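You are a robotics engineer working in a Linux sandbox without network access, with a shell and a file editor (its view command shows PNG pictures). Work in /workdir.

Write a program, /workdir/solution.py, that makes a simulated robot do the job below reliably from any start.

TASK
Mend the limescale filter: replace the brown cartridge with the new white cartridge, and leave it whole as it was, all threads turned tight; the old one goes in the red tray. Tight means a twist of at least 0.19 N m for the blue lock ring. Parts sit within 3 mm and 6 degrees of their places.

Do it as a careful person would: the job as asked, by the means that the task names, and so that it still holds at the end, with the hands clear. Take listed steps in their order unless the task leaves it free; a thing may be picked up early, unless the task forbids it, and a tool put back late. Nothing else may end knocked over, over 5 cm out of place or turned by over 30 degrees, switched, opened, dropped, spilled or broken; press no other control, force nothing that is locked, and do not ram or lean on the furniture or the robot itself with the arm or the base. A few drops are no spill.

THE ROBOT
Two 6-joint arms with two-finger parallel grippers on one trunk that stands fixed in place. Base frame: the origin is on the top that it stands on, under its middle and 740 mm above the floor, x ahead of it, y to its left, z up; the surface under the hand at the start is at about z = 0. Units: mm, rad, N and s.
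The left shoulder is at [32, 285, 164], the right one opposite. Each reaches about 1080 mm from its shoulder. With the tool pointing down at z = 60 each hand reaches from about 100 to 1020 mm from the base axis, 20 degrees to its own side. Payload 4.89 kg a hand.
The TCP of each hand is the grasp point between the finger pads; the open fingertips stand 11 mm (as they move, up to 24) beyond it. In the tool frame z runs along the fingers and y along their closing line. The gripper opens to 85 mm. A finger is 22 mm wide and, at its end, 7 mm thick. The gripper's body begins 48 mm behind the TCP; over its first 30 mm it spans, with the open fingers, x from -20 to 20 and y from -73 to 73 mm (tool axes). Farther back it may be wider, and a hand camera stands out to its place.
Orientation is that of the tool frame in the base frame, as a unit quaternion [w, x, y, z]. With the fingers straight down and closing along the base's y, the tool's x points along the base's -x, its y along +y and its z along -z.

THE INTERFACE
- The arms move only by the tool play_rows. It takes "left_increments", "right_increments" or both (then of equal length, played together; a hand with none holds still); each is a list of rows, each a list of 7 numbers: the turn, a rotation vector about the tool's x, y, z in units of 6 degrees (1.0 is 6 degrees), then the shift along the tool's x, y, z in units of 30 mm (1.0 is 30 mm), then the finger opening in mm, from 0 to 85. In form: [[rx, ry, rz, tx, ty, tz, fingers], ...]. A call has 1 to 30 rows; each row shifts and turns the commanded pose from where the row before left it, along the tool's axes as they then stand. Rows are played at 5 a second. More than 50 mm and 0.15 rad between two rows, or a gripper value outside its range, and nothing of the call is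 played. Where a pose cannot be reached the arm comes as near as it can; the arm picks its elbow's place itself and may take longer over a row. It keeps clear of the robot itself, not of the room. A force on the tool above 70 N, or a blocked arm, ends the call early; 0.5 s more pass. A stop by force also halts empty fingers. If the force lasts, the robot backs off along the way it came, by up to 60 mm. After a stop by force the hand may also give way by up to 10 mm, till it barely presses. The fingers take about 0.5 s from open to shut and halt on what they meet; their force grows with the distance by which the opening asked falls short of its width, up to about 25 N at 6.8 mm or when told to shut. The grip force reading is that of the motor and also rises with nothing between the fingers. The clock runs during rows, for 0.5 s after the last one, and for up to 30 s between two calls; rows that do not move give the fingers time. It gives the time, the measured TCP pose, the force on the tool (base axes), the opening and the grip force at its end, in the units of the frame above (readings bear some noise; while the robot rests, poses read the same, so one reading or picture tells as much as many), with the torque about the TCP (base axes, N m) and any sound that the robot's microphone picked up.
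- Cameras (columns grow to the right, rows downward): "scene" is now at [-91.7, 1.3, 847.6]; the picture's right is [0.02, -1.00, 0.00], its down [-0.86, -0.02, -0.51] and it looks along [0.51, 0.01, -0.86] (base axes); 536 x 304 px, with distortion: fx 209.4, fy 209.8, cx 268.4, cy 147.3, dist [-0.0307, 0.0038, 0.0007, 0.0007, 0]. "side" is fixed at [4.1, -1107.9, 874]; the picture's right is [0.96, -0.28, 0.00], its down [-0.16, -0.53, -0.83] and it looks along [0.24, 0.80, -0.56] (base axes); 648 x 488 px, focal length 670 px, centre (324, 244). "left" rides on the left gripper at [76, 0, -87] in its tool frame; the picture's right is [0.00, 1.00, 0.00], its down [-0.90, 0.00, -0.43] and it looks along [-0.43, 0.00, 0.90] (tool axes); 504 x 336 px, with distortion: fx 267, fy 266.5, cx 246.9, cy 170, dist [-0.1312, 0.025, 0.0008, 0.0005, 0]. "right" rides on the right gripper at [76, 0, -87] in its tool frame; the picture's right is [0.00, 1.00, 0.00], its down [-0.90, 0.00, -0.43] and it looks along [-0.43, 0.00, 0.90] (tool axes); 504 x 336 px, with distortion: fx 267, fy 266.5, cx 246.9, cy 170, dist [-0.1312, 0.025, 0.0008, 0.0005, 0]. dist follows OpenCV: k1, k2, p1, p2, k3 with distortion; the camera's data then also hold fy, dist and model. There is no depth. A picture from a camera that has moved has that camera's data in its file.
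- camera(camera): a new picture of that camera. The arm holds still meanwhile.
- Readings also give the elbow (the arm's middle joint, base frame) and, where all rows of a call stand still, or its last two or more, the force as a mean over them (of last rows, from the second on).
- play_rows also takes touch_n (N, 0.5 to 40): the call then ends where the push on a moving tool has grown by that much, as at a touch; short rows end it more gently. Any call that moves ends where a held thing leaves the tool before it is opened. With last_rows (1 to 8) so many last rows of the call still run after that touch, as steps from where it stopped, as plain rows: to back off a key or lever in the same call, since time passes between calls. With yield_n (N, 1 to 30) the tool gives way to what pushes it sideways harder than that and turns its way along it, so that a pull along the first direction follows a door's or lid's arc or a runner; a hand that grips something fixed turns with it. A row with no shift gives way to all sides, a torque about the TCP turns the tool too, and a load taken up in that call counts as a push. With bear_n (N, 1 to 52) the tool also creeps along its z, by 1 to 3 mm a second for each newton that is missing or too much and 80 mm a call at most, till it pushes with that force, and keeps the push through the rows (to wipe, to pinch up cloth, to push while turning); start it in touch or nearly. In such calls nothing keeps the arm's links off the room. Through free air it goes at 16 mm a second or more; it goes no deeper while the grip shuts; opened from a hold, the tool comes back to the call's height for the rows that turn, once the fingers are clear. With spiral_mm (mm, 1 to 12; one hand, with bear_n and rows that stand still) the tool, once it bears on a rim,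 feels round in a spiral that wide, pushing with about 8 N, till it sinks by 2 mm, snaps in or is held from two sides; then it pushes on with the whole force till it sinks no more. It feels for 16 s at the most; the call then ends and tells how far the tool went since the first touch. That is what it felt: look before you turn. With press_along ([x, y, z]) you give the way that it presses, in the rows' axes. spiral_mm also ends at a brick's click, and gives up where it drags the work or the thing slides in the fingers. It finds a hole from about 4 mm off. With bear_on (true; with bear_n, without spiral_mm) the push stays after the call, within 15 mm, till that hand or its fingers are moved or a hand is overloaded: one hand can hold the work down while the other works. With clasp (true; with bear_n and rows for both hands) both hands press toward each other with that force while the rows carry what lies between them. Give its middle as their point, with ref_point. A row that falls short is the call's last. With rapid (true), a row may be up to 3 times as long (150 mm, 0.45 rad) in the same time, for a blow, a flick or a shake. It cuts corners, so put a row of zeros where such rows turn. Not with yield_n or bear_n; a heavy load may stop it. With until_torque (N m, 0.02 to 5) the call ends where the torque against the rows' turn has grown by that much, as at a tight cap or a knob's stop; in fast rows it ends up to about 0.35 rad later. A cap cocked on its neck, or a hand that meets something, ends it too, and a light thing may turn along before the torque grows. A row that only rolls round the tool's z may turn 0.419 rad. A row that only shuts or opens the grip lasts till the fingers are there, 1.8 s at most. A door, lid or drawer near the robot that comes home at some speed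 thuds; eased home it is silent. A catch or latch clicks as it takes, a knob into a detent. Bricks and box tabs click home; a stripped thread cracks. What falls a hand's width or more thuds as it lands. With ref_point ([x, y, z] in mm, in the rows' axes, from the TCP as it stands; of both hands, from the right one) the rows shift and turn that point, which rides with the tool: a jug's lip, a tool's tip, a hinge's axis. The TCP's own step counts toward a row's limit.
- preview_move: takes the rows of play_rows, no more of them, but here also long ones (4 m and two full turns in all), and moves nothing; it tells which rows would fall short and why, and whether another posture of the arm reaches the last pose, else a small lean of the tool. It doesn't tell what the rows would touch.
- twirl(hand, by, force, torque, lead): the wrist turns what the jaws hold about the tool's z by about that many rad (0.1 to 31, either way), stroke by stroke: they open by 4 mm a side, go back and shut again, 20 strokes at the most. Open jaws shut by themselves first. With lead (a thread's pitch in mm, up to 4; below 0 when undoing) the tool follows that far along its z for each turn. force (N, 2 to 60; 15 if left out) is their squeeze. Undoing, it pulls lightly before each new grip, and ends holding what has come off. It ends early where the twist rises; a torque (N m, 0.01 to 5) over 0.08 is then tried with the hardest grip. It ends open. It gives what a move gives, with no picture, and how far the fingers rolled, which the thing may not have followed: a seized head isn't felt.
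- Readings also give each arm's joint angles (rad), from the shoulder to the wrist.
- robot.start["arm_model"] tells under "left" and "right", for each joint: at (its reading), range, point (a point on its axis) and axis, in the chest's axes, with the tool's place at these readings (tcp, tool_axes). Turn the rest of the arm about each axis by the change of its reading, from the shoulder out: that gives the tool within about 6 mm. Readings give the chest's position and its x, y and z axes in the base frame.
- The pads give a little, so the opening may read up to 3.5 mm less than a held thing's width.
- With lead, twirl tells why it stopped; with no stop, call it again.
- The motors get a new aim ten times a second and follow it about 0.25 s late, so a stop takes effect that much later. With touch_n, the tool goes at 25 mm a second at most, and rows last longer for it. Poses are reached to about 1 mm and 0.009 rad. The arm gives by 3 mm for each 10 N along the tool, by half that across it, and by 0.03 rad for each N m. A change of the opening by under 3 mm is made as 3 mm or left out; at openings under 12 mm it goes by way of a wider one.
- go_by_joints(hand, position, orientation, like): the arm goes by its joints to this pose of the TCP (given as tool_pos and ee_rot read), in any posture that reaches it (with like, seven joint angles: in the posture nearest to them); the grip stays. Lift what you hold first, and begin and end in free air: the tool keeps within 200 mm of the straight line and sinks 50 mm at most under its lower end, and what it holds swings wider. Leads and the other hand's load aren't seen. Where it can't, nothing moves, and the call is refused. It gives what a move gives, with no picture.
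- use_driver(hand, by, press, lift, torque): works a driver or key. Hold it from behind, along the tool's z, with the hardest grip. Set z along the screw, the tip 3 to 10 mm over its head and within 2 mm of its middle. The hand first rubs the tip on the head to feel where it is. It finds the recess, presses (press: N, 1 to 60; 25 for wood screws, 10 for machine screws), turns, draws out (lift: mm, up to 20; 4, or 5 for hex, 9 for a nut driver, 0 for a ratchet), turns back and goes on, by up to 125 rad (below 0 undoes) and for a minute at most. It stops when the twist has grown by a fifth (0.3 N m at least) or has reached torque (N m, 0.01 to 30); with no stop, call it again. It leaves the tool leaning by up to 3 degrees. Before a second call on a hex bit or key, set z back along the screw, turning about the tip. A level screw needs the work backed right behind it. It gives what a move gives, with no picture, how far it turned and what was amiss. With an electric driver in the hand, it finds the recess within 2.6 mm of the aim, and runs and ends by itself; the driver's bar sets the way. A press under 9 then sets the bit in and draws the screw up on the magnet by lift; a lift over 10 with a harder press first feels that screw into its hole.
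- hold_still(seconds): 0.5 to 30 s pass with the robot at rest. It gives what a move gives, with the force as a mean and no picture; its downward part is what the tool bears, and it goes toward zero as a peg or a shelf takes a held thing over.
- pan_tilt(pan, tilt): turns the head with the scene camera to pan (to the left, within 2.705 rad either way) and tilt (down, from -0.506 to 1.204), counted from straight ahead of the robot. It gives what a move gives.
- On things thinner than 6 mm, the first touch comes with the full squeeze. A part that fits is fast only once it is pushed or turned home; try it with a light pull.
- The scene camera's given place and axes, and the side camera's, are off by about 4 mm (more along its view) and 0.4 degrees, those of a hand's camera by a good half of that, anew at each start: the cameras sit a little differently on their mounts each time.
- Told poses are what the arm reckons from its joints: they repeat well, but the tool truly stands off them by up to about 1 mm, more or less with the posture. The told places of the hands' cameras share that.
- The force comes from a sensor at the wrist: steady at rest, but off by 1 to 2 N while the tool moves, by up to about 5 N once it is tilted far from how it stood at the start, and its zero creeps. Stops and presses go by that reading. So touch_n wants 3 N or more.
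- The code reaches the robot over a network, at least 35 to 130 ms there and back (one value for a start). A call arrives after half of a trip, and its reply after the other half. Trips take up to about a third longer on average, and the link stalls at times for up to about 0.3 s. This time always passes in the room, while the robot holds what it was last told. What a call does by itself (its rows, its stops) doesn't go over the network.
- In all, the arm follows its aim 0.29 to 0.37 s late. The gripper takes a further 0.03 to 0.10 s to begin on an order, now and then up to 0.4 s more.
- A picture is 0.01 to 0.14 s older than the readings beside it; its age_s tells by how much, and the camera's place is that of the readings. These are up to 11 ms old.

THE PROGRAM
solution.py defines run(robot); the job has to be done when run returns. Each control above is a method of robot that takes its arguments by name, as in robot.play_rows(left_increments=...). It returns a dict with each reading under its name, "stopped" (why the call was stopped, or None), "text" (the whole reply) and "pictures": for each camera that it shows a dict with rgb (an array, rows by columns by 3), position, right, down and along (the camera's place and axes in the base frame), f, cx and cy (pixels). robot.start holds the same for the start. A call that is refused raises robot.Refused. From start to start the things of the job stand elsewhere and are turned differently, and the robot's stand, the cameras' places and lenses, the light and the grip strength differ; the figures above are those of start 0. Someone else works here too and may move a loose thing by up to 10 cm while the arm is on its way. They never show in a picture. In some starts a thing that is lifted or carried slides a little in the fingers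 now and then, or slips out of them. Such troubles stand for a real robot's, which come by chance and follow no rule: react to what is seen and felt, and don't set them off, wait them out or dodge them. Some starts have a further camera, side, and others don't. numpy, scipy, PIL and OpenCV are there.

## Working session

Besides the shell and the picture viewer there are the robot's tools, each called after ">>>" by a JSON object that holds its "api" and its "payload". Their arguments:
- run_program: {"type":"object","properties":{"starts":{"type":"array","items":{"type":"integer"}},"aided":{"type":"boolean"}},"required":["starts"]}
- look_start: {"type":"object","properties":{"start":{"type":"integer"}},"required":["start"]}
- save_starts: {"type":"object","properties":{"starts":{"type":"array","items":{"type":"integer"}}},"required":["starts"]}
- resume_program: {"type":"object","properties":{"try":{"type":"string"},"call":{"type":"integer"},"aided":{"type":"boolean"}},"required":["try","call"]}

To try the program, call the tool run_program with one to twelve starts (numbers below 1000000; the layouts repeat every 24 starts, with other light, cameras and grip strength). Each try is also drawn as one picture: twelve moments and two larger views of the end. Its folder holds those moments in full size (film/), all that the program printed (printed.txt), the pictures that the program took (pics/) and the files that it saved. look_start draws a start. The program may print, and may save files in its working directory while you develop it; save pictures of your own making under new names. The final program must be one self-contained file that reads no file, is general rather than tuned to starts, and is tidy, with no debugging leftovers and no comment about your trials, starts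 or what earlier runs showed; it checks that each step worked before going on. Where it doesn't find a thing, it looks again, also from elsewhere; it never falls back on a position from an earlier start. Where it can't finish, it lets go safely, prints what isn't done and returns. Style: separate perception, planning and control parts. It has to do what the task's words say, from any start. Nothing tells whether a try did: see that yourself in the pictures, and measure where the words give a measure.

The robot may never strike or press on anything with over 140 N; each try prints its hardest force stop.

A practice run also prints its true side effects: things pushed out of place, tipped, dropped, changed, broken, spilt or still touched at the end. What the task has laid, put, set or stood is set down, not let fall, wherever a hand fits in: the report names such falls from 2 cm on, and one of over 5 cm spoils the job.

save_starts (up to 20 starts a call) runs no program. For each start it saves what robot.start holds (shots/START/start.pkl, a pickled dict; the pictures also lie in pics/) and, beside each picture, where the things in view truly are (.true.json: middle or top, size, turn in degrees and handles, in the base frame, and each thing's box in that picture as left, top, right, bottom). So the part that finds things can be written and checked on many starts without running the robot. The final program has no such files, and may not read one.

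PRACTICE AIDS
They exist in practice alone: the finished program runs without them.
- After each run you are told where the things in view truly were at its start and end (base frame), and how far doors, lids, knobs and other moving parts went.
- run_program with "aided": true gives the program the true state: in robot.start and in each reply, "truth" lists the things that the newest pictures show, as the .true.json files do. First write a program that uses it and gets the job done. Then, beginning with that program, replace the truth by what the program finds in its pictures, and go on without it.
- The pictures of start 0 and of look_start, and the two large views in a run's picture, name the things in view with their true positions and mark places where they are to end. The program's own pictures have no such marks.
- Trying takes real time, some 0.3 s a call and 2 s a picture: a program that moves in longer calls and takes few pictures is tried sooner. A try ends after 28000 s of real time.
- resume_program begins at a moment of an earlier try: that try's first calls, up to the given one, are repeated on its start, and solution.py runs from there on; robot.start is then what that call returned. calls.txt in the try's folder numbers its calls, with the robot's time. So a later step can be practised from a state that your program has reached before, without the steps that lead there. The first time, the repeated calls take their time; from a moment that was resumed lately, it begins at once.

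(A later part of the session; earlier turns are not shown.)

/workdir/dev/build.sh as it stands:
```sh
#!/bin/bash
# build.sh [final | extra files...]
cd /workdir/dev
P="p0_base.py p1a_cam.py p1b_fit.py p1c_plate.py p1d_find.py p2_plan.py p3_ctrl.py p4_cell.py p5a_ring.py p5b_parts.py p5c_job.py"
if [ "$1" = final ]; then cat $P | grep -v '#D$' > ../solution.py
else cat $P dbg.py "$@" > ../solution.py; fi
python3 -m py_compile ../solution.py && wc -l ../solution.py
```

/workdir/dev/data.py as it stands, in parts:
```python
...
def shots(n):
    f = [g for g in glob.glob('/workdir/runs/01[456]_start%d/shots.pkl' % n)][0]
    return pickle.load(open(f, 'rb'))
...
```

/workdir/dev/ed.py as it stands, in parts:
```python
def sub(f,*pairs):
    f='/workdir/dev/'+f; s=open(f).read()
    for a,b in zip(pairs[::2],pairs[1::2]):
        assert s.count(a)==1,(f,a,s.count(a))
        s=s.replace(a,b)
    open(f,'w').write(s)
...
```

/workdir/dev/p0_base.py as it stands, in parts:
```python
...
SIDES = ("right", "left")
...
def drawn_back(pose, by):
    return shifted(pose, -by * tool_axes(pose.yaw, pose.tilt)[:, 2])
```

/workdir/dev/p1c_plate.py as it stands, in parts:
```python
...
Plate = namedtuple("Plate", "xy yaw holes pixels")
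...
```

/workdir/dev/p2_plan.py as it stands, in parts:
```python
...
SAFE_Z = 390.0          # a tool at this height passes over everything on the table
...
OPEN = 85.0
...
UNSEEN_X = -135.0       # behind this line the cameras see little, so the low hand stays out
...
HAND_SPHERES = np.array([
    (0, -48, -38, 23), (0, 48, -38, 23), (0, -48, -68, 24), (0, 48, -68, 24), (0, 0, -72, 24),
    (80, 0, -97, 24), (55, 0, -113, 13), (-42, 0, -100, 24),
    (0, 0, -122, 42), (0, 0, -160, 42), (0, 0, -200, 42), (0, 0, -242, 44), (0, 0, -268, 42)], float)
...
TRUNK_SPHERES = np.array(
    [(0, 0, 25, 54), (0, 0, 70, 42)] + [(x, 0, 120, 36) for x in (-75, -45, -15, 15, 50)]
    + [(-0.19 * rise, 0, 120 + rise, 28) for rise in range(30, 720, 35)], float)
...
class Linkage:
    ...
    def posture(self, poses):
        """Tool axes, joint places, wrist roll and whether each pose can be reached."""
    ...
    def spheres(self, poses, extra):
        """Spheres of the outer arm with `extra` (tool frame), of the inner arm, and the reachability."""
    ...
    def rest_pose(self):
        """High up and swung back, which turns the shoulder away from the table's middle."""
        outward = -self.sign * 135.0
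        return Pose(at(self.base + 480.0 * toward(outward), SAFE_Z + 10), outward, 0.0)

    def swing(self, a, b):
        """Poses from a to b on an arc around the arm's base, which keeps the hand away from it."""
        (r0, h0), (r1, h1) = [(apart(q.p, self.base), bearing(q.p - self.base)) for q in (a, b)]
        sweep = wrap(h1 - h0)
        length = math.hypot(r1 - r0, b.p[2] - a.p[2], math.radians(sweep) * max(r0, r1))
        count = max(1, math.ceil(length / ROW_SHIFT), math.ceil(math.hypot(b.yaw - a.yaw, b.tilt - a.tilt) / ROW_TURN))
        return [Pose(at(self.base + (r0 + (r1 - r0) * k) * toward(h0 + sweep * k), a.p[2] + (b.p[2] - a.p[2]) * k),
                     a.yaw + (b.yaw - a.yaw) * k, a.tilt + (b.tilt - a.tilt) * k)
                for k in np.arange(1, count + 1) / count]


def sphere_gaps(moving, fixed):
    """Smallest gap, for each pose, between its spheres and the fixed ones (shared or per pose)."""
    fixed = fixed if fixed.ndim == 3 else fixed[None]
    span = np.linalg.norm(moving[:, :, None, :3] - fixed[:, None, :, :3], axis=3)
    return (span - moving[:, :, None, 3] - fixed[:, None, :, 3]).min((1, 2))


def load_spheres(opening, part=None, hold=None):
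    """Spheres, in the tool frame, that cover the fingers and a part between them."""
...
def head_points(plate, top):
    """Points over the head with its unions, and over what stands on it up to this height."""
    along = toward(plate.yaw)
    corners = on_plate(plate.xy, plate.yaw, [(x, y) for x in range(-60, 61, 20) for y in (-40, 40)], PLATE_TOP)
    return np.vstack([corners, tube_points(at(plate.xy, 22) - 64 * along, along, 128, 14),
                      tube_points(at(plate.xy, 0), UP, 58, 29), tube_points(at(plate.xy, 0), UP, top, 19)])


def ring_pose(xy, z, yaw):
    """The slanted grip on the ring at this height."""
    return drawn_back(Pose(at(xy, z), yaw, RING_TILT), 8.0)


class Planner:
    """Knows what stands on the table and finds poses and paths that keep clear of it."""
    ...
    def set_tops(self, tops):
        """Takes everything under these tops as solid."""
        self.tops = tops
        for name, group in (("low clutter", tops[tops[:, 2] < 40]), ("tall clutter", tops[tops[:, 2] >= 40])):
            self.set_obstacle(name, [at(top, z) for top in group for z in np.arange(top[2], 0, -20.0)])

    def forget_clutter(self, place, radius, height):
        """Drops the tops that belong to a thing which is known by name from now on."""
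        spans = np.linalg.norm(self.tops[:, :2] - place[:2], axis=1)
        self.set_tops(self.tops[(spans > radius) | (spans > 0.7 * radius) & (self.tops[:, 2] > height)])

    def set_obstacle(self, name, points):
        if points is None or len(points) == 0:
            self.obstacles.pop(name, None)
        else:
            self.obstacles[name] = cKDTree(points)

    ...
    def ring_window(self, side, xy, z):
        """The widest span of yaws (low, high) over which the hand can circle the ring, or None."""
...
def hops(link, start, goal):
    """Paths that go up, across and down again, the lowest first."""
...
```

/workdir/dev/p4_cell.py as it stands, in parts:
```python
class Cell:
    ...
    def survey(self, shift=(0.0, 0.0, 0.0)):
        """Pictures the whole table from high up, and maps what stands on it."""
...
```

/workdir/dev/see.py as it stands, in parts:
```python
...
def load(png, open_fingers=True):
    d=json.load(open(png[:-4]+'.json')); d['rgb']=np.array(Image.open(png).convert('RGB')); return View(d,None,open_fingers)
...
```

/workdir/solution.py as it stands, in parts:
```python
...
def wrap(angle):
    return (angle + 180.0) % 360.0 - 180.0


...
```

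```bash
cd /workdir/dev && cat p5c_job.py dbg.py t_r2.py see.py data.py ed.py lg.sh
```

```text
# ======================================================================================
# The job
# ======================================================================================

TIGHT = 0.30            # the twist that the ring has to show, well over the 0.19 asked for
FULL_RUN = 360.0 * TURNS


class Job:
    """The steps of the repair. Each checks its result and tries again where it can."""

    def __init__(self, robot):
        self.cell = Cell(robot)
        self.parts = Handler(self.cell)

    def steps(self):
        return [("find the parts", self.take_stock),
                ("undo the lock ring", self.undo_ring),
                ("set the dome aside", self.set_dome_aside),
                ("put the brown cartridge in the red tray", self.discard_old),
                ("fit the white cartridge", lambda: self.fit(NEW)),
                ("put the dome back", lambda: self.fit(DOME)),
                ("tighten the lock ring", self.close_up),
                ("clear the hands", self.cell.rest)]

    def persist(self, attempt, failure):
        """Repeats an attempt till it reports success; a part that slips out is found again."""
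        for _ in range(7):
            try:
                if attempt():
                    return
            except Slipped as slip:
                log('SLIPPED', slip.part.name, self.cell.arm.place)  #D
                self.parts.recover(slip.part)
        raise Trouble(failure)

    def take_stock(self):
        self.cell.wake()
        self.cell.survey()
        self.cell.find_head()
        self.parts.find_part(NEW)
        self.parts.find_tray()

    def undo_ring(self, height=0.0):
        hand = RingHand(self.cell, RING_Z + height, undoing=True)
        hand.take(press=6.0)
        log('F', hand.arm.force, 'w', hand.arm.width)  #D
        hand.turn(8.0, step=2.0)
        log('   break %.2f' % hand.resistance(), hand.arm.force)  #D
        hand.turn()
        while hand.turned < FULL_RUN * (1.05 - height / (PITCH * TURNS)) or not hand.lifts_freely():
            if hand.turned > 2 * FULL_RUN:
                raise Trouble("the lock ring does not come off")
            hand.take(press=3.0)
            hand.turn()
            log('   turned %.0f tw %.2f' % (hand.turned, hand.resistance()), hand.arm.force)  #D
        hand.leave()

    def set_dome_aside(self):
        parts = self.parts

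        def attempt():
            if DOME in parts.on_head:
                if not parts.take(DOME, parts.head_errand(DOME)):
                    self.undo_ring(height=PITCH * (TURNS - 0.5))
                    return False
                parts.put_on_table(self.cell.plate.xy)
            return True

        self.persist(attempt, "the dome does not come off")

    def discard_old(self):
        parts = self.parts

        def attempt():
            if OLD not in parts.on_head and parts.is_in_tray(OLD):
                return True
            if parts.take(OLD, parts.tray_errand(OLD)):
                parts.put_in_tray()
            return False

        self.persist(attempt, "the brown cartridge does not get into the tray")

    def fit(self, part):
        parts = self.parts

        def attempt():
            if part in parts.on_head:
                expected = PITCH * TURNS * (part is DOME)       # the dome's ring rests on the top of its thread
                height = parts.height_on_head(part, expected)
                if height is None:
                    parts.find_fallen(part, self.cell.plate.xy)
                elif abs(height - expected) < 3.0:
                    return True
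            if parts.take(part, parts.head_errand(part)):
                parts.put_on_head()
            return False

        self.persist(attempt, f"the {part.name} does not sit on the head")

    def tighten_ring(self):
        """Runs the ring down its thread, then turns it on in small steps till it shows the twist."""
        hand = RingHand(self.cell, RING_Z + PITCH * TURNS, undoing=False)
        runs_freely = True
        while hand.turned < 2 * FULL_RUN:
            if runs_freely and hand.turned < FULL_RUN - 60.0:
                hand.take(press=3.0)
                runs_freely = hand.turn(FULL_RUN - 50.0 - hand.turned, until_torque=0.35)
                log('   turned %.0f tw %.2f' % (hand.turned, hand.resistance()), hand.arm.force, runs_freely)  #D
                continue
            hand.take(press=5.0, stroke=40.0)
            readings = [0.0]
            while len(readings) <= 10 and hand.stroke_left() > 1.0 and np.mean(readings[-2:]) < 1.3 * TIGHT:
                hand.turn(4.0, step=2.0)
                readings.append(hand.resistance())
            twist = hand.release_twist()
            log('   turned %.0f' % hand.turned, np.round(readings, 2).tolist(), 'twist %.2f' % twist)  #D
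            if twist >= TIGHT:
                hand.leave()
                return
            runs_freely = twist < 0.5 * TIGHT
        raise Trouble("the lock ring does not take")

    def close_up(self):
        def attempt():
            self.tighten_ring()
            height = self.parts.height_on_head(DOME, 0.0)
            if height is not None and height > 3.5:
                self.undo_ring(min(height, PITCH * TURNS))
            return height is not None and height <= 3.5

        self.persist(attempt, "the lock ring does not go home")

    def give_up(self):
        """Stands down what a hand holds, and takes the hands away."""
        cell = self.cell
        try:
            if cell.holding():
                self.parts.put_on_table(MIDDLE)
            cell.rest()
        except Trouble as trouble:
            print(f"While clearing up: {trouble}.")


def run(robot):
    robot = Spy(robot)  #D
    job = Job(robot)
    steps = job.steps()
    for index, (name, step) in enumerate(steps):
        try:
            log('==', name)  #D
            step()
        except Trouble as trouble:
            log('TROUBLE', trouble)  #D
            job.give_up()
            print(f"Stopped: {trouble}. Not done: {', '.join(name for name, _ in steps[index:])}.")
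            return
    print("Done.")

import pickle, time
np.set_printoptions(precision=1, suppress=True, linewidth=200)
TRUTH = {}; CLOCK = [0, 0.0]; LOG = open('log.txt', 'w')
NAMES = dict(head='limescale filter head', new='white cartridge', old='brown cartridge', dome='clear filter dome', ring='blue lock ring', tray='red tray', stand='cartridge stand')
def log(*a): print('%3d %4.0f' % tuple(CLOCK), *a, file=LOG, flush=True)
def save(name, x): pickle.dump(name == 'survey' and x[1:] or x, open(name + '.pkl', 'wb'))
def note_truth(r):
    for t in r.get('truth', []) or []:
        old = TRUTH.get(t['name']); TRUTH[t['name']] = t
        if old and 'centre' in t and (np.abs(np.subtract(old['centre'], t['centre'])).max() > 1.5 or abs(old.get('tilt', 0) - t.get('tilt', 0)) > 1.5):
            log('      truth', t['name'], t['centre'], 'yaw', t['yaw'], 'tilt', t.get('tilt'))
def tr(k):
    t = TRUTH.get(NAMES.get(k, k)); return np.array(t['centre'], float) if t else np.full(3, np.nan)
class Spy:
    def __init__(self, robot):
        self._r = robot; self.start = robot.start; self.Refused = robot.Refused; note_truth(robot.start)
    def __getattr__(self, name):
        def call(**k):
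            r = getattr(self._r, name)(**k); CLOCK[0] += 1; CLOCK[1] = r.get('time', CLOCK[1]); note_truth(r)
            for l in r.get('text', '').split('\n'):
                if any(w in l.lower() for w in ('sound', 'heard', 'thud', 'click', 'crack')): log('      text', l)
            return r
        return call
import sys,pickle; sys.path.insert(0,'/workdir/dev')
from see import *
exec(open('/workdir/dev/p2_plan.py').read())
st=pickle.load(open('/workdir/shots/0/start.pkl','rb'))
def mk(run,n):
    pl=Planner(st); pl.set_tops(pickle.load(open('/workdir/runs/%s/survey.pkl'%run,'rb'))[1])
    S=shots(n); T={**S[0]['truth'],**S[-1]['truth']}; H=T['limescale filter head']; xy=np.array(H['centre'][:2])
    pl.forget_clutter(xy,85,160); pl.set_obstacle('head',head_points(Plate(xy,H['yaw'],0,0),128)); pl.forget_clutter(np.array(T['white cartridge']['centre']),55,130)
    return pl,xy,T
def tryroute(pl,side,a,b):
    t=time.time(); p=next(pl.routes(side,a,b,load_spheres(85)),None)
    print(side,'ends',pl.room(side,[a,b],load_spheres(85)),'len',p and len(p),'room',p and pl.room(side,p,load_spheres(85)).min(),'%.1fs'%(time.time()-t))
pl,xy,T=mk('021_start14',14); l=pl.links['left']; j=l.posture([l.rest_pose()])[2]; print('rest elbow',j['elbow'],'shoulder',j['shoulder'],'heading',bearing(np.cross(j['inward'][0],UP)*l.sign))
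for y in (37.5,-67.5): tryroute(pl,'left',drawn_back(ring_pose(xy,60,y),55),l.rest_pose())
pl,xy,T=mk('021_start2',2); tryroute(pl,'right',Pose(at(xy,290),30,0),pl.links['right'].unwound(Pose(np.array([205.3,293.9,100.1]),236.6,-12)))
tryroute(pl,'right',pl.links['right'].rest_pose(),pl.links['right'].unwound(Pose(np.array([205.3,293.9,100.1]),236.6,-12)))
pl,xy,T=mk('021_start3',3); print([len(pl.rank(s,upright_grips(DOME,at(xy,42),96),load_spheres(85),('head',))) for s in SIDES])
pl,xy,T=mk('021_start20',20); print([len(pl.rank(s,lookouts(T['red tray']['centre'],210,45),load_spheres(28,OLD,Hold(0,58,0)))) for s in SIDES])
import sys,time; sys.path.insert(0,'/workdir/dev')
from data import *
for f in ('p0_base','p1a_cam','p1b_fit','p1c_plate','p1d_find'): exec(open('/workdir/dev/%s.py'%f).read())
np.set_printoptions(precision=2,suppress=True,linewidth=190)
def draw(v,foot,axis,bands,r=60,k=2.5):
    c=np.clip(v.project(foot+axis*(bands[0].start+bands[-1].end)/2).astype(int),0,(v.width,v.height)); im=crop(v.rgb.astype(np.uint8),c[0],c[1],r,k)
    for b in bands:
        p,nn=outline(v,foot,axis,b)
        if not len(p): continue
        px=v.project(foot+p); o,pl=find_edges(v,v.tint(b.colour),px,nn,2)
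        for q,e,g in zip(px,px+o[:,None]*nn,pl):
            cv2.circle(im,tuple(((q-c+r+.5)*k).astype(int)),1,(255,255,0),-1)
            if g: cv2.circle(im,tuple(((e-c+r+.5)*k).astype(int)),1,(255,0,0),-1)
    return im
import json, glob, os
from PIL import Image
def load(png, open_fingers=True):
    d=json.load(open(png[:-4]+'.json')); d['rgb']=np.array(Image.open(png).convert('RGB')); return View(d,None,open_fingers)
def pics(run, lo=0, hi=9999):
    fs=glob.glob('/workdir/runs/%s/pics/*_[lr]*t.png'%run); key=lambda f:int(os.path.basename(f).split('_')[0])
    return [f for f in sorted(fs,key=key) if lo<=key(f)<=hi]
import pickle, glob, numpy as np
def shots(n):
    f = [g for g in glob.glob('/workdir/runs/01[456]_start%d/shots.pkl' % n)][0]
    return pickle.load(open(f, 'rb'))
import cv2
def proj(c,P):
    R=np.array([c['right'],c['down'],c['along']]); X=(np.array(P,float).reshape(-1,3)-c['position'])@R.T
    K=np.array([[c['f'],0,c['cx']],[0,c.get('fy',c['f']),c['cy']],[0,0,1]])
    return cv2.projectPoints(X,np.zeros(3),np.zeros(3),K,np.array(c.get('dist',[0]*5),float))[0].reshape(-1,2)
def crop(im,u,v,r,k):
    im=cv2.copyMakeBorder(im,r,r,r,r,cv2.BORDER_CONSTANT); u=int(np.clip(u,0,im.shape[1]-2*r)); v=int(np.clip(v,0,im.shape[0]-2*r))
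    return cv2.resize(im[v:v+2*r,u:u+2*r],None,fx=k,fy=k,interpolation=cv2.INTER_CUBIC)
def sheet(ims,cols,out='/workdir/pics/m.png'):
    ims=list(ims); ims+= [ims[0]*0]*(-len(ims)%cols)
    cv2.imwrite(out,np.vstack([np.hstack(ims[i:i+cols]) for i in range(0,len(ims),cols)])[...,::-1])
def sub(f,*pairs):
    f='/workdir/dev/'+f; s=open(f).read()
    for a,b in zip(pairs[::2],pairs[1::2]):
        assert s.count(a)==1,(f,a,s.count(a))
        s=s.replace(a,b)
    open(f,'w').write(s)
def between(f,a,b,new):
    f='/workdir/dev/'+f; s=open(f).read(); i=s.index(a); j=s.index(b,i) if b else len(s)
    open(f,'w').write(s[:i]+new+s[j:])
#!/bin/bash
# lg.sh run_start [pattern-to-drop]
grep -v "truth\|   turned .* tw \|ring seen\|head err\|in hand\|candidate\|confirm\|saw \|${2:-zzzz}" /workdir/runs/$1/log.txt | sed 's/np.float64//g; s/dome with the lock ring/dome/' | cut -c1-${W:-170}
```

```bash
cd /workdir/dev && cat p1a_cam.py p1b_fit.py p1c_plate.py p1d_find.py
```

```text
# ======================================================================================
# Perception
# ======================================================================================

# Margins, all positive inside the colour, over the log ratios red/green and blue/green.
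COLOURS = {"blue": lambda r, b: (b - r - 0.12, b - 0.06),
           "green": lambda r, b: (-r - b - 0.09, -2 * r - 0.08),
           "red": lambda r, b: (r - 0.32, r + 2 * b + 0.08),
           "tan": lambda r, b: (-b - 0.75 * r, -b - 0.13, 2 * r - 0.16, b + 0.46),
           "grey": lambda r, b: (0.09 - np.abs(r + b), 0.13 - (r - b), 0.22 - (b - r)),
           "brass": lambda r, b: (-b - 0.27, r + 0.04, 0.08 - b - r)}


class View:
    """A picture with its camera. `mount` corrects a hand camera's place (mm) and turn (degrees)."""

    def __init__(self, picture, mount=None, open_fingers=True):
        self.rgb = np.asarray(picture["rgb"], np.float32)
        self.height, self.width = self.rgb.shape[:2]
        self.focal = np.array([picture["f"], picture.get("fy", picture["f"])])
        self.centre = np.array([picture["cx"], picture["cy"]])
        self.dist = np.array(picture.get("dist", np.zeros(5)), float)
        u, _, vt = np.linalg.svd(np.array([picture[key] for key in ("right", "down", "along")], float))
        self._told = np.array(picture["position"], float), u @ vt
        self.set_mount(np.zeros(6) if mount is None else mount)
        self.clear = np.ones((self.height, self.width), bool)
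        if open_fingers:
            rows, columns = np.mgrid[:self.height, :self.width]
            x, y = np.abs(columns - self.centre[0]) / self.focal[0], (rows - self.centre[1]) / self.focal[1]
            self.clear = ~((y > 0.12) & (x > 0.27) & (x < 0.33 + 1.5 * y)) & (y < 0.58)

    @cached_property
    def _chroma(self):
        """Log ratios of red and of blue to green, counted from the picture's grey."""
        smooth = cv2.GaussianBlur(self.rgb, (0, 0), 0.7)
        lit = np.log(smooth[self.clear & (smooth[..., 1] > 60)] + 1)
        ratios, grey = lit[:, ::2] - lit[:, 1:2], np.array([0.0, -0.06])
        for spread in (0.3, 0.15, 0.08):
            near = ratios[np.abs(ratios - grey).max(1) < spread]
            grey = np.median(near, 0) if len(near) > 500 else grey
        red, blue = np.clip(grey, (-0.17, -0.2), (0.12, 0.08))
        logs = np.log(smooth * np.exp([-red, 0.0, -blue]) + 60)
        return logs[..., 0] - logs[..., 1], logs[..., 2] - logs[..., 1]

    def tint(self, colour, margin=0.0):
        """How surely each pixel lies inside this colour by that margin, from 0 to 1."""
        return np.clip(0.5 + (np.min(COLOURS[colour](*self._chroma), 0) - margin) / 0.08, 0, 1) * self.clear

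    def set_mount(self, mount):
        place, axes = self._told
        self.place = place + mount[:3] @ axes
        self.axes = Rotation.from_rotvec(np.radians(mount[3:])).as_matrix() @ axes

    def project(self, points):
        local = (np.asarray(points) - self.place) @ self.axes.T
        depth = np.maximum(local[..., 2], 1e-3)
        x, y = np.clip(local[..., 0] / depth, -1.8, 1.8), np.clip(local[..., 1] / depth, -1.8, 1.8)
        k1, k2, p1, p2, k3 = self.dist
        r2 = x * x + y * y
        gain = 1 + r2 * (k1 + r2 * (k2 + r2 * k3))
        return np.stack([x * gain + 2 * p1 * x * y + p2 * (r2 + 2 * x * x),
                         y * gain + 2 * p2 * x * y + p1 * (r2 + 2 * y * y)], -1) * self.focal + self.centre

    def rays(self, pixels):
        pixels = np.asarray(pixels, float)
        flat = cv2.undistortPointsIter(((pixels - self.centre) / self.focal).reshape(-1, 1, 2), np.eye(3), self.dist,
                                       None, None, (cv2.TERM_CRITERIA_COUNT, 20, 0)).reshape(pixels.shape)
        return np.concatenate([flat, np.ones_like(flat[..., :1])], -1) @ self.axes

    def on_level(self, pixels, z):
        """Where the pixels' rays meet the level plane at this height."""
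        rays = self.rays(pixels)
        return self.place + rays * (z - self.place[2]) / np.minimum(rays[..., 2:], -1e-3)

    def sample(self, image, pixels):
        """Values of an image of this view at the pixels (an array of rows); 0 outside."""
        return cv2.remap(np.asarray(image, np.float32), pixels.astype(np.float32), None, cv2.INTER_LINEAR)

    def shows(self, points):
        pixels = self.project(np.reshape(points, (1, -1, 3)))
        return self.sample(self.clear, pixels)[0] > 0.99


def stereo_points(view, others, top=340.0):
    """Places of the textured spots of a view, by matching it to two others on level planes."""
    def grey(v):
        return cv2.GaussianBlur(np.log(v.rgb.mean(2) + 12), (0, 0), 0.8)

    def box(image):
        return cv2.blur(image, (7, 7))

    step = 8
    grid = np.stack(np.meshgrid(np.arange(0, view.width, step), np.arange(0, view.height, step)), -1) + (step - 1) / 2
    size = (grid.shape[1] * step, grid.shape[0] * step)
    base = max(apart(view.place, other.place) for other in others)
    near, far = 1 / (view.place[2] - top), 1 / (view.place[2] + 40)
    levels = view.place[2] - 1 / np.linspace(far, near, int((near - far) * base * view.focal[0] / 0.8))
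    a = grey(view)
    mean_a = box(a)
    var_a = box(a * a) - mean_a ** 2
    images = [(other, grey(other), cv2.erode(other.clear.astype(np.float32), np.ones((9, 9)), borderValue=0))
              for other in others]
    rays = view.rays(grid)
    scores = np.empty((len(levels), view.height, view.width), np.float32)
    for i, z in enumerate(levels):
        points = view.place + rays * (z - view.place[2]) / np.minimum(rays[..., 2:], -0.05)
        match = []
        for other, image, clear in images:
            pixels = cv2.resize(other.project(points).astype(np.float32), size)[:view.height, :view.width]
            b = other.sample(image, pixels)
            mean_b = box(b)
            match.append(2 * (box(a * b) - mean_a * mean_b) / (var_a + box(b * b) - mean_b ** 2 + 1e-4)
                         * (other.sample(clear, pixels) > 0.99))
        scores[i] = np.min(match, 0)
    best, score = scores.argmax(0), scores.max(0)
    rival = np.where(np.abs(np.arange(len(levels))[:, None, None] - best) > 4, scores, -1).max(0)
    good = (score > 0.75) & (1 - rival > 2.0 * (1 - score) + 0.08) & (best < len(levels) - 1)
    good &= cv2.erode(view.clear.astype(np.uint8), np.ones((17, 17)), borderValue=0) > 0
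    patches = np.where(good, best, -1).astype(np.int16)
    cv2.filterSpeckles(patches, -1, 40, 1)
    rows, columns = np.nonzero(patches >= 0)
    return view.on_level(np.column_stack([columns, rows]), levels[best[rows, columns]][:, None])


def height_map(points, cell=14.0):
    """Tops of whatever rises from the table, as (x, y, z) per cell; specks in the air are dropped."""
    points = points[(points[:, 2] > 12) & (np.abs(points[:, :2]).max(1) < 1100)]
    voxels, counts = np.unique(np.floor(points / cell).astype(int), axis=0, return_counts=True)
    middles = (voxels[counts >= 4] + 0.5) * cell
    if len(middles) == 0:
        return middles
    tree = cKDTree(middles)
    _, groups = connected_components(tree.sparse_distance_matrix(tree, 3.2 * cell), directed=False)
    lowest = ndimage.minimum(middles[:, 2], groups, np.arange(groups.max() + 1))
    middles = middles[(lowest[groups] < 130) & (np.bincount(groups)[groups] >= 4)]
    middles = middles[np.argsort(-middles[:, 2])]
    return middles[np.unique(middles[:, :2], axis=0, return_index=True)[1]]


# A part is seen by its coloured bands, given along its axis from its foot. `faces` tells which of a
# band's two end faces lie open to view.
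Band = namedtuple("Band", "colour radius start end faces")
Part = namedtuple("Part", "name length width grip bands")
Sighting = namedtuple("Sighting", "foot axis support")
Blob = namedtuple("Blob", "place narrow wide")


def cartridge(name, colour):
    return Part(name, 76.0, 28.0, 58.0, (Band(colour, 13.8, 0.0, 17.0, (True, False)),
                                         Band(colour, 13.8, 69.7, 76.0, (False, True))))


NEW = cartridge("white cartridge", "green")
OLD = cartridge("brown cartridge", "tan")
DOME = Part("dome with the lock ring", 86.0, 38.0, 63.0, (Band("blue", 28.8, 0.6, 18.6, (True, True)),))
TRAY_RIM, TRAY_FLOOR = 30.0, 4.0
SEAT_Z, SPIGOT_Z = 42.0, 58.0       # dome and cartridge stand on the seat, round the spigot
RING_Z, PITCH, TURNS = 51.6, 2.0, 3.0


def across(axis):
    """Two unit vectors square to the axis and to each other."""
    u = unit(np.cross(axis, (1.0, 0.0, 0.0) if abs(axis[0]) < 0.8 else UP))
    return u, np.cross(axis, u)


def outline(view, foot, axis, band):
    """Points on the band's visible border, as offsets from the foot, and their outward normals in the picture."""
    u, v = across(axis)
    turn = np.linspace(0, 2 * np.pi, 48, endpoint=False)[:, None]
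    radial, tangent = np.cos(turn) * u + np.sin(turn) * v, np.cos(turn) * v - np.sin(turn) * u
    points, tangents = [], []
    for level, sense, is_open in ((band.start, -1, band.faces[0]), (band.end, 1, band.faces[1])):
        rim = level * axis + band.radius * radial
        sight = unit(view.place - foot - rim)
        wall = np.sum(radial * sight, 1)
        face_shows = sense * sight[0] @ axis > 0
        keep = wall < 0 if face_shows and is_open else wall > (0.3 if face_shows else 0.0)
        if face_shows and not is_open and abs(sight[0] @ axis) > 0.6:
            continue
        points.append(rim[keep])
        tangents.append(tangent[keep])
    sight = view.place - foot
    level_sight = sight - axis * (sight @ axis)
    reach = np.linalg.norm(level_sight)
    if reach > max(1.5 * band.radius, 0.5 * abs(sight @ axis)):
        front, lean = level_sight / reach, band.radius / reach
        for sense in (-1, 1):
            edge = band.radius * (lean * front + sense * math.sqrt(1 - lean ** 2) * np.cross(axis, front))
            levels = np.arange(band.start + 1.5, band.end - 1, 1.5)[:, None]
            points.append(edge + levels * axis)
            tangents.append(np.tile(axis, (len(levels), 1)))
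    points, tangents = np.vstack(points), np.vstack(tangents)
    pixels = view.project(foot + points)
    normals = unit(view.project(foot + points + 0.1 * tangents) - pixels)[:, ::-1] * (1, -1)
    middle = view.project(foot + axis * (band.start + band.end) / 2)
    return points, normals * np.sign(np.sum(normals * (pixels - middle), 1))[:, None]


def find_edges(view, tint, pixels, normals, reach):
    """Along each normal, the offset (pixels) at which the colour ends, and whether it plainly does."""
    steps = np.arange(-reach - 3.0, reach + 3.01, 0.5)
    lines = pixels[:, None] + steps[:, None] * normals[:, None]
    colour = view.sample(tint, lines)
    sums = np.cumsum(colour, 1)
    drop = (2 * sums[:, 6:-6] - sums[:, :-12] - sums[:, 12:]) / 6 - 0.01 * np.abs(steps[6:-6])
    rough = steps[6:-6][drop.argmax(1)]
    near = np.arange(-3.0, 3.01, 0.25)
    for _ in range(2):
        lines = pixels[:, None] + (rough[:, None] + near)[..., None] * normals[:, None]
        profile = view.sample(view.rgb, lines)
        inside, outside = profile[:, 1:5].mean(1), profile[:, -5:-1].mean(1)
        contrast = inside - outside
        share = np.sum((profile - outside[:, None]) * contrast[:, None], 2) / (np.sum(contrast ** 2, 1)[:, None] + 1)
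        rough = rough + 0.25 * np.clip(share[:, 4:-4], 0, 1).sum(1) - 2.125
    return rough, (drop.max(1) > 0.4) & (view.sample(view.clear, lines).min(1) > 0.99)


def fit_bands(views, bands, layout, guess, spread, reaches=(7, 4, 2, 2)):
    """Fits a part's outline to the pictures.

    `layout` turns the unknowns into the part's foot and axis; `spread` tells how far each unknown is
    likely to lie from its guess. Returns the unknowns and the share of the outline found in the worst view.
    """
    guess = np.array(guess, float)
    unknowns, support = guess, 0.0
    tints = [{colour: view.tint(colour) for colour in {band.colour for band in bands}} for view in views]
    for reach in reaches:
        foot, axis = layout(unknowns)
        found, totals = [], []
        for view, tint in zip(views, tints):
            parts = []
            for band in bands:
                points, normals = outline(view, foot, axis, band)
                if len(points):
                    pixels = view.project(foot + points)
                    offsets, plain = find_edges(view, tint[band.colour], pixels, normals, reach)
                    parts.append((points, normals, np.sum(pixels * normals, 1) + offsets, plain))
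            points, normals, targets, plain = (np.concatenate(column) for column in zip(*parts))
            found.append((view, points[plain], normals[plain], targets[plain]))
            totals.append(len(points))

        def misses(trial):
            new_foot, new_axis = layout(trial)
            moved = [new_foot + points + np.cross(np.cross(axis, new_axis), points) for _, points, _, _ in found]
            return [np.sum(view.project(points) * normals, 1) - targets
                    for points, (view, _, normals, targets) in zip(moved, found)]

        def residuals(trial):
            edges = np.concatenate(misses(trial))
            return np.concatenate([edges / (1 + (edges / (0.35 * reach)) ** 2) ** 0.4, (trial - guess) / spread])

        unknowns = least_squares(residuals, unknowns, x_scale=spread, max_nfev=12).x
        support = min(np.sum(np.abs(miss) < 1.0) / total for miss, total in zip(misses(unknowns), totals))
    return unknowns, support


# The head is known by the four holes in its steel plate and by the brass unions between them.
PLATE_HOLES = np.array([(50.0, 30.0), (-50.0, 30.0), (-50.0, -30.0), (50.0, -30.0)])
PLATE_TOP = 5.2
MOUNT_SPREAD = np.array([1.4, 1.4, 2.6, 0.15, 0.15, 0.15])
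Plate = namedtuple("Plate", "xy yaw holes pixels")


def on_plate(xy, yaw, offsets, z):
    offsets = np.asarray(offsets, float)
    return at(xy, z) + offsets[:, :1] * toward(yaw) + offsets[:, 1:] * toward(yaw + 90.0)


def dark_spots(view, near, half, cell=0.75):
    """Places of round dark spots of a plate hole's size."""
    steps = np.arange(-half, half, cell)
    grid = np.stack([*np.meshgrid(near[0] + steps, near[1] + steps), np.full((len(steps),) * 2, PLATE_TOP)], -1)
    pixels = view.project(grid)
    grey = cv2.GaussianBlur(np.log(view.sample(view.rgb.mean(2), pixels) + 20), (0, 0), 0.9 / cell)
    turns = np.linspace(0, 2 * np.pi, 12, endpoint=False)
    around = np.sort([np.roll(grey, np.round(6.5 / cell * np.array([math.cos(a), math.sin(a)])).astype(int), (0, 1))
                      for a in turns], 0)[1]
    depth = cv2.GaussianBlur(around - cv2.dilate(grey, np.ones((5, 5))), (0, 0), 1.0)
    peaks = (depth == cv2.dilate(depth, np.ones((11, 11)))) & (depth > 0.06)
    peaks &= ndimage.binary_erosion(view.sample(view.clear, pixels) > 0.99, iterations=12)
    spots = []
    for row, column in sorted(np.argwhere(peaks), key=lambda peak: -depth[tuple(peak)])[:24]:
        spot = grid[row, column]
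        for _ in range(2):
            radial = np.column_stack([np.cos(turns), np.sin(turns), 0 * turns])
            lines = spot + radial[:, None] * np.linspace(1.5, 6.5, 21)[:, None]
            profile = view.sample(view.rgb.mean(2), view.project(lines))
            low, high = np.median(profile[:, :3]), profile[:, -3:].mean(1, keepdims=True)
            rims = np.clip((high - profile) / np.maximum(high - low, 1.0), 0, 1).sum(1) * 0.25
            spot = spot + np.clip(rims - np.median(rims), -1.5, 1.5) @ radial / 6
        if abs(np.median(rims) + 1.4 - 4.0) < 1.0 and np.std(rims) < 0.7:
            spots.append(spot)
    return np.reshape(spots, (-1, 3))


def find_plate(view, near, half=190.0):
    """The head's plate within reach of a place, or None."""
    spots, brass = dark_spots(view, near, half), view.tint("brass")
    unions = [(sense * x, y) for sense in (-1, 1) for x in (38, 44, 50, 56) for y in (-6, 0, 6)]
    best, best_score = None, 2.3
    for (i, j), (a, b) in itertools.product(itertools.permutations(range(len(spots)), 2), ((0, 1), (1, 2), (0, 2), (1, 3))):
        model = PLATE_HOLES[b] - PLATE_HOLES[a]
        if abs(apart(spots[i], spots[j]) / np.linalg.norm(model) - 1) > 0.035:
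            continue
        yaw = bearing(spots[j] - spots[i]) - bearing(model)
        xy = ((spots[i] + spots[j]) / 2 - on_plate((0, 0), yaw, PLATE_HOLES[[a, b]], 0).mean(0))[:2]
        gaps = np.linalg.norm(on_plate(xy, yaw, PLATE_HOLES, PLATE_TOP)[:, None] - spots, axis=2)
        holes = np.nonzero(gaps.min(1) < 3.5)[0]
        golden = view.sample(brass, view.project(on_plate(xy, yaw, unions, 28.0))[None]).mean()
        score = len(holes) + golden - 0.02 * gaps.min(1)[holes].sum()
        if golden > 0.15 and score > best_score:
            best, best_score = Plate(xy, yaw, holes, view.project(spots[gaps.argmin(1)[holes]])), score
    return best and fit_plate([view], [best])[0]


def fit_plate(views, plates, with_mount=False):
    """One plate pose for all these sightings, the camera's mount if asked for, and the worst miss in pixels."""
    first = plates[0]
    flips = [2 * (abs(wrap(plate.yaw - first.yaw)) > 90) for plate in plates]

    def residuals(unknowns):
        corners = on_plate(unknowns[:2], unknowns[2], PLATE_HOLES, PLATE_TOP)
        misses = []
        for view, plate, flip in zip(views, plates, flips):
            if with_mount:
                view.set_mount(unknowns[3:])
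            misses.append((view.project(corners[(plate.holes + flip) % 4]) - plate.pixels).ravel())
        return np.concatenate(misses + [0.25 * unknowns[3:] / MOUNT_SPREAD[:len(unknowns) - 3]])

    fit = least_squares(residuals, np.r_[first.xy, first.yaw, np.zeros(6 * with_mount)], loss="soft_l1", f_scale=0.4)
    worst = np.abs(residuals(fit.x)).max()
    return first._replace(xy=fit.x[:2], yaw=fit.x[2]), fit.x[3:], worst


def blobs(view, colour, z, smallest, largest):
    """The patches of a colour within these widths (mm), taken as lying at this height."""
    found = []
    for margin in (0.0, 0.1):
        mask = cv2.morphologyEx((view.tint(colour, margin) > 0.5).astype(np.uint8), cv2.MORPH_CLOSE, np.ones((3, 3)))
        for contour in cv2.findContours(mask, cv2.RETR_EXTERNAL, cv2.CHAIN_APPROX_NONE)[0]:
            if cv2.contourArea(contour) >= 5:
                middle, sides, _ = cv2.minAreaRect(view.on_level(contour[:, 0], z)[:, :2].astype(np.float32))
                if smallest <= max(sides) <= largest and all(apart(middle, blob.place) > 4 for blob in found):
                    found.append(Blob(at(middle, z), min(sides), max(sides)))
    return found


def likely_places(views, tops, colour, z, smallest, largest):
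    """Places of such patches, those seen in most views first; pictures printed on tall things are left out."""
    tall = cKDTree(np.vstack([tops[tops[:, 2] > 160, :2], [(1e4, 1e4)]]))
    seen = np.reshape([(*blob.place, i) for i, view in enumerate(views) for blob in blobs(view, colour, z, smallest, largest)
                       if np.linalg.norm(blob.place[:2]) < 750 and tall.query(blob.place[:2])[0] > 35], (-1, 4))
    places = []
    while len(seen):
        close = np.linalg.norm(seen[:, None, :2] - seen[:, :2], axis=2) < 55
        best = max(close, key=lambda group: len(set(seen[group, 3])))
        places.append(np.median(seen[best, :3], 0))
        seen = seen[np.linalg.norm(seen[:, :3] - places[-1], axis=1) > 90]
    return places


def bare_share(view, xy, radius):
    """The share of a disc on the table that shows the table's grey, or None if it is out of view."""
    disc = np.array([at(xy, 0) + r * toward(a) for r in np.linspace(0.2, 1, 5) * radius for a in range(0, 360, 15)])
    if view.shows(disc).all():
        return float(view.sample(view.tint("grey"), view.project(disc)[None]).mean())
    return None


def fit_part(views, part, foot, axis, spread):
    """Refines a part's pose; `spread` is the doubt about its height (mm) and about its lean (rad)."""
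    u = unit(np.cross(axis, UP)) if abs(axis[2]) < 0.9 else across(axis)[0]
    v = np.cross(u, axis)
    pivot = part.bands[-1].end if abs(axis[2]) > 0.9 else part.length / 2

    def layout(unknowns):
        turned = unit(axis + unknowns[3] * u + unknowns[4] * v)
        return unknowns[:3] - pivot * turned, turned

    swing = spread[1] if abs(axis[2]) > 0.9 else 0.3
    unknowns, support = fit_bands(views, part.bands, layout, np.r_[foot + pivot * axis, 0, 0],
                                  np.array([30.0, 30.0, spread[0], swing, spread[1]]))
    return Sighting(*layout(unknowns), support)


def find_cartridge(view, part, near, reach=170.0):
    """The best match for a standing or lying cartridge around a place, or None."""
    colour, guesses = part.bands[0].colour, []
    for top in blobs(view, colour, part.length + 4, 20, 45):
        guesses.append((top.place - part.length * UP, UP, (4.0, 0.005)))
    caps = blobs(view, colour, part.width * 0.6, 14, 45)
    for a, b in itertools.permutations(caps, 2):
        if 54 < apart(a.place, b.place) < 80:
            axis = unit(b.place - a.place)
            middle = at((a.place + b.place) / 2 - 2.2 * axis, part.width / 2)
            guesses.append((middle - axis * part.length / 2, axis, (2.0, 0.04)))
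    found = [fit_part([view], part, *guess) for guess in guesses if apart(guess[0], near) < reach]
    return max((s for s in found if s.support > 0.4), key=lambda s: s.support, default=None)


def find_dome(view, near, reach=170.0, z=0.0):
    """The dome as it stands upright in its ring at this height, or None."""
    found = [fit_part([view], DOME, at(blob.place, z), UP, (0.5, 0.005)) for blob in blobs(view, "blue", z + 12, 50, 80)
             if apart(blob.place, near) < reach]
    return max((s for s in found if s.support > 0.4), key=lambda s: s.support, default=None)


def find_tray(view, near, reach=220.0):
    trays = [blob for blob in blobs(view, "red", TRAY_RIM, 115, 155) if blob.narrow > 115 and apart(blob.place, near) < reach]
    return min(trays, key=lambda blob: apart(blob.place, near), default=None)


def foot_height(view, part, xy, guess):
    """The height of the foot of a part that stands on this axis, and the share of its outline found."""
    unknowns, support = fit_bands([view], part.bands[-1:], lambda x: (at(xy, 0) + x, UP), [0, 0, guess],
                                  np.array([0.12, 0.12, 10.0]))
    return unknowns[2], support


def find_in_hand(view, part, place, axes, hold):
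    """Measures anew how a part sits between the fingers of the tool at this pose, or gives None."""
    def layout(unknowns):
        foot, axis = held_at(Hold(*unknowns[:3]))
        return place + axes @ (foot + (0, unknowns[3], 0)), axes @ axis

    fits = [fit_bands([view], part.bands, layout, [hold.ahead, hold.grip + slide, hold.tilt + lean, 0.0],
                      np.array([1.0, 6.0, 5.0, 0.5]), (12, 7, 4, 2, 2))
            for slide, lean in ((0, 0), (8, 0), (0, 8), (0, -8))]
    unknowns, support = max(fits, key=lambda fit: fit[1])
    return Hold(*unknowns[:3]) if support > 0.3 else None
```

```bash
cd /workdir/dev && cat > t_r3.py <<'EOF'
import sys,pickle; sys.path.insert(0,'/workdir/dev')
from see import *
exec(open('/workdir/dev/p2_plan.py').read())
st=pickle.load(open('/workdir/shots/0/start.pkl','rb'))
def mk(run,n):
    pl=Planner(st); pl.set_tops(pickle.load(open('/workdir/runs/%s/survey.pkl'%run,'rb'))[1])
    S=shots(n); T={**S[0]['truth'],**S[-1]['truth']}; H=T['limescale filter head']; xy=np.array(H['centre'][:2])
    pl.forget_clutter(xy,85,160); pl.set_obstacle('head',head_points(Plate(xy,H['yaw'],0,0),128)); pl.forget_clutter(np.array(T['white cartridge']['centre']),55,130)
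    return pl,xy,T
def why(self,side,poses,extra):
    outer, fore, inner, ok = self.links[side].spheres(poses, extra)
    other = self.links[SIDES[side == "right"]]
    resting = np.concatenate(other.spheres([other.rest_pose()], load_spheres(OPEN))[:3], 1)[0]
    whole = np.concatenate([outer, fore, inner[:, 7:]], 1)
    body = np.delete(outer, np.s_[len(HAND_SPHERES):len(HAND_SPHERES) + len(extra)], 1)
    g=dict(trunk=sphere_gaps(whole, TRUNK_SPHERES), other=sphere_gaps(whole, resting) - 20.0, own=sphere_gaps(outer, inner) - 15.0, fore=sphere_gaps(outer[:, :8], fore), table=(body[..., 2] - body[..., 3]).min(1) + 8.0, unseen=(np.maximum(outer[..., 0] - UNSEEN_X, outer[..., 2] - SAFE_Z + 60) - outer[..., 3]).min(1))
    for name, tree in self.obstacles.items(): g[name]=(tree.query(whole[..., :3], distance_upper_bound=160.0)[0]-whole[...,3]).min(1)
    roll=self.links[side].posture(poses)[3]
    for i,p in enumerate(poses):
        k=min(g,key=lambda k:g[k][i]); print(p.p.round(),round(p.yaw),round(p.tilt),'ok',ok[i],'roll %.0f'%roll[i],k,'%.0f'%g[k][i])
if __name__=='__main__':
    pl,xy,T=mk('021_start14',14); l=pl.links['left']; print(xy, l.base, l.roll_limit)
    print(pl.ring_window('left',xy,55), pl.ring_window('right',xy,55))
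    why(pl,'left',[l.rest_pose()],load_spheres(85))
    for y in (37.5,-67.5):
        a=drawn_back(ring_pose(xy,60,y),55)
        paths=list(hops(l,a,l.rest_pose()))
        print('---',y); why(pl,'left',paths[1][::2],load_spheres(85))
EOF
python3 t_r3.py
```

```text
[  77. -125.] [ 60.  420.  164.1] 170.00021824019274
(np.float64(-67.5), np.float64(37.5)) (np.float64(-30.0), np.float64(37.5))
[-279.  759.  400.] 135 0 ok True roll 16 tall clutter 43
--- 37.5
[118. -94. 124.] 38 55 ok True roll -75 trunk 19
[118. -94. 179.] 38 55 ok True roll -75 trunk 39
[118. -94. 234.] 38 55 ok True roll -75 trunk 79
[118. -94. 290.] 38 55 ok True roll -75 low clutter 86
[118. -94. 345.] 38 55 ok True roll -75 low clutter 86
[118. -94. 400.] 38 55 ok True roll -75 low clutter 86
[118. -94. 400.] 38 39 ok True roll -87 low clutter 84
[118. -94. 400.] 38 24 ok True roll -95 low clutter 83
[118. -94. 400.] 38 8 ok True roll -102 low clutter 84
[ 88. -95. 400.] 40 0 ok True roll -112 trunk 77
[ 29. -93. 400.] 44 0 ok True roll -123 trunk 30
[-29. -85. 400.] 49 0 ok True roll -134 trunk -9
[-86. -70. 400.] 53 0 ok True roll -145 trunk -54
[-140.  -48.  400.] 58 0 ok True roll -156 trunk -35
[-192.  -21.  400.] 62 0 ok True roll -167 trunk -14
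[-240.   13.  400.] 67 0 ok False roll -178 trunk -12
[-283.   51.  400.] 72 0 ok False roll -189 trunk 0
[-322.   94.  400.] 76 0 ok False roll -200 trunk 33
[-355.  141.  400.] 81 0 ok False roll -211 unseen 48
[-383.  191.  400.] 85 0 ok False roll -222 unseen 48
[-405.  244.  400.] 90 0 ok False roll -233 unseen 48
[-420.  298.  400.] 94 0 ok False roll -244 unseen 48
[-429.  354.  400.] 99 0 ok False roll -255 unseen 48
[-432.  411.  400.] 103 0 ok False roll -266 unseen 48
[-428.  467.  400.] 108 0 ok True roll 83 unseen 48
[-418.  522.  400.] 112 0 ok True roll 71 unseen 48
[-401.  576.  400.] 117 0 ok True roll 60 unseen 48
[-379.  627.  400.] 121 0 ok True roll 49 unseen 48
[-351.  675.  400.] 126 0 ok True roll 38 unseen 48
[-317.  719.  400.] 130 0 ok True roll 27 unseen 48
[-279.  759.  400.] 135 0 ok True roll 16 tall clutter 43
--- -67.5
[  97. -173.  124.] -68 55 ok True roll -3 trunk 18
[  97. -173.  179.] -68 55 ok True roll -3 trunk 20
[  97. -173.  234.] -68 55 ok True roll -3 trunk 21
[  97. -173.  290.] -68 55 ok True roll -3 trunk 18
[  97. -173.  345.] -68 55 ok False roll -3 trunk 2
[  97. -173.  400.] -68 55 ok False roll -3 other -17
[  97. -173.  400.] -68 39 ok False roll -4 other -10
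[  97. -173.  400.] -68 24 ok True roll -5 other 36
[  97. -173.  400.] -68 8 ok True roll -6 low clutter 88
[  67. -171.  400.] -63 0 ok True roll -13 trunk 75
[  10. -165.  400.] -55 0 ok True roll -27 trunk 30
[ -47. -152.  400.] -47 0 ok True roll -40 trunk -16
[-102. -134.  400.] -39 0 ok True roll -54 trunk -57
[-154. -112.  400.] -30 0 ok True roll -68 trunk -53
[-203.  -84.  400.] -22 0 ok True roll -82 trunk -62
[-249.  -52.  400.] -14 0 ok True roll -96 trunk -70
[-291.  -15.  400.] -6 0 ok True roll -109 trunk -51
[-329.   25.  400.] 3 0 ok True roll -123 trunk -8
[-362.   68.  400.] 11 0 ok True roll -137 trunk 34
[-391.  114.  400.] 19 0 ok True roll -151 unseen 48
[-415.  162.  400.] 28 0 ok True roll -165 unseen 48
[-434.  212.  400.] 36 0 ok False roll -178 unseen 48
[-447.  263.  400.] 44 0 ok False roll -192 unseen 48
[-456.  315.  400.] 52 0 ok False roll -206 unseen 48
[-459.  366.  400.] 61 0 ok False roll -220 unseen 48
[-457.  418.  400.] 69 0 ok False roll -234 unseen 48
[-450.  468.  400.] 77 0 ok True roll 113 unseen 48
[-438.  518.  400.] 85 0 ok True roll 99 unseen 48
[-422.  565.  400.] 94 0 ok True roll 85 unseen 48
[-401.  610.  400.] 102 0 ok True roll 71 unseen 48
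[-376.  652.  400.] 110 0 ok True roll 57 unseen 48
[-347.  691.  400.] 118 0 ok True roll 44 unseen 48
[-315.  727.  400.] 127 0 ok True roll 30 unseen 48
[-279.  759.  400.] 135 0 ok True roll 16 tall clutter 43
```

```bash
cd /workdir/dev && python3 - <<'EOF'
from ed import *
sub('p2_plan.py','sweep = wrap(h1 - h0)','sweep = h1 - h0',
 '"""Poses from a to b on an arc around the arm\'s base, which keeps the hand away from it."""','"""Poses from a to b on an arc round the front of the arm\'s base, which keeps the hand away from it."""')
EOF
python3 t_r2.py; ./build.sh; python3 -m pyflakes ../solution.py 2>&1 | head; python3 -c "import pylint" 2>&1; nproc
```

```text
rest elbow [[150.38 527.8  588.22]] shoulder [[126.48 540.94 164.1 ]] heading 151.20483155736392
left ends [14.23 43.32] len None room None 4.5s
left ends [14.31 43.32] len None room None 4.8s
right ends [139.54  33.18] len 33 room 33.17609133637083 0.0s
right ends [48.   33.18] len 72 room 30.734468126038728 1.1s
[23, 22]
[15, 22]
1870 ../solution.py
python3.13: No module named pyflakes
Traceback (most recent call last):
  File "<string>", line 1, in <module>
    import pylint
ModuleNotFoundError: No module named 'pylint'
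2
```

```bash
cd /workdir/dev && python3 t_r3.py | awk 'NR<4 || NR>12' | head -45
```

```text
[  77. -125.] [ 60.  420.  164.1] 170.00021824019274
(np.float64(-67.5), np.float64(37.5)) (np.float64(-30.0), np.float64(37.5))
[-279.  759.  400.] 135 0 ok True roll 16 tall clutter 43
[118. -94. 400.] 38 8 ok True roll -102 low clutter 84
[147. -89. 400.] 39 0 ok True roll -104 low clutter 84
[205. -74. 400.] 42 0 ok True roll -100 low clutter 83
[261. -53. 400.] 45 0 ok True roll -97 low clutter 83
[313. -26. 400.] 48 0 ok True roll -93 low clutter 85
[363.   7. 400.] 51 0 ok True roll -89 low clutter 83
[407.  46. 400.] 54 0 ok True roll -86 low clutter 82
[447.  89. 400.] 57 0 ok True roll -82 tall clutter 78
[482. 136. 400.] 60 0 ok True roll -78 tall clutter 71
[511. 188. 400.] 63 0 ok True roll -75 tall clutter 66
[534. 242. 400.] 66 0 ok True roll -71 tall clutter 64
[550. 298. 400.] 69 0 ok True roll -67 tall clutter 65
[560. 355. 400.] 71 0 ok True roll -63 tall clutter 68
[563. 413. 400.] 74 0 ok True roll -60 tall clutter 74
[559. 471. 400.] 77 0 ok True roll -56 tall clutter 82
[549. 528. 400.] 80 0 ok True roll -52 low clutter 85
[532. 583. 400.] 83 0 ok True roll -49 low clutter 83
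[509. 636. 400.] 86 0 ok True roll -45 low clutter 82
[480. 686. 400.] 89 0 ok True roll -41 low clutter 82
[446. 732. 400.] 92 0 ok True roll -38 low clutter 84
[406. 774. 400.] 95 0 ok True roll -34 tall clutter 77
[363. 810. 400.] 98 0 ok True roll -30 tall clutter 61
[315. 842. 400.] 101 0 ok True roll -26 tall clutter 45
[264. 867. 400.] 104 0 ok True roll -23 tall clutter 29
[211. 887. 400.] 107 0 ok True roll -19 tall clutter 14
[156. 900. 400.] 110 0 ok True roll -15 tall clutter -0
[100. 907. 400.] 113 0 ok True roll -12 tall clutter -11
[ 43. 907. 400.] 116 0 ok True roll -8 tall clutter -17
[-12. 901. 400.] 119 0 ok True roll -4 tall clutter -16
[-67. 888. 400.] 122 0 ok True roll -0 tall clutter -12
[-120.  869.  400.] 125 0 ok True roll 3 tall clutter -4
[-170.  845.  400.] 128 0 ok True roll 7 tall clutter 7
[-217.  814.  400.] 131 0 ok True roll 11 tall clutter 21
[-260.  779.  400.] 134 0 ok True roll 14 tall clutter 36
--- -67.5
[  97. -173.  124.] -68 55 ok True roll -3 trunk 18
[  97. -173.  179.] -68 55 ok True roll -3 trunk 20
[  97. -173.  234.] -68 55 ok True roll -3 trunk 21
[  97. -173.  290.] -68 55 ok True roll -3 trunk 18
[  97. -173.  345.] -68 55 ok False roll -3 trunk 2
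[  97. -173.  400.] -68 55 ok False roll -3 other -17
[  97. -173.  400.] -68 39 ok False roll -4 other -10
```

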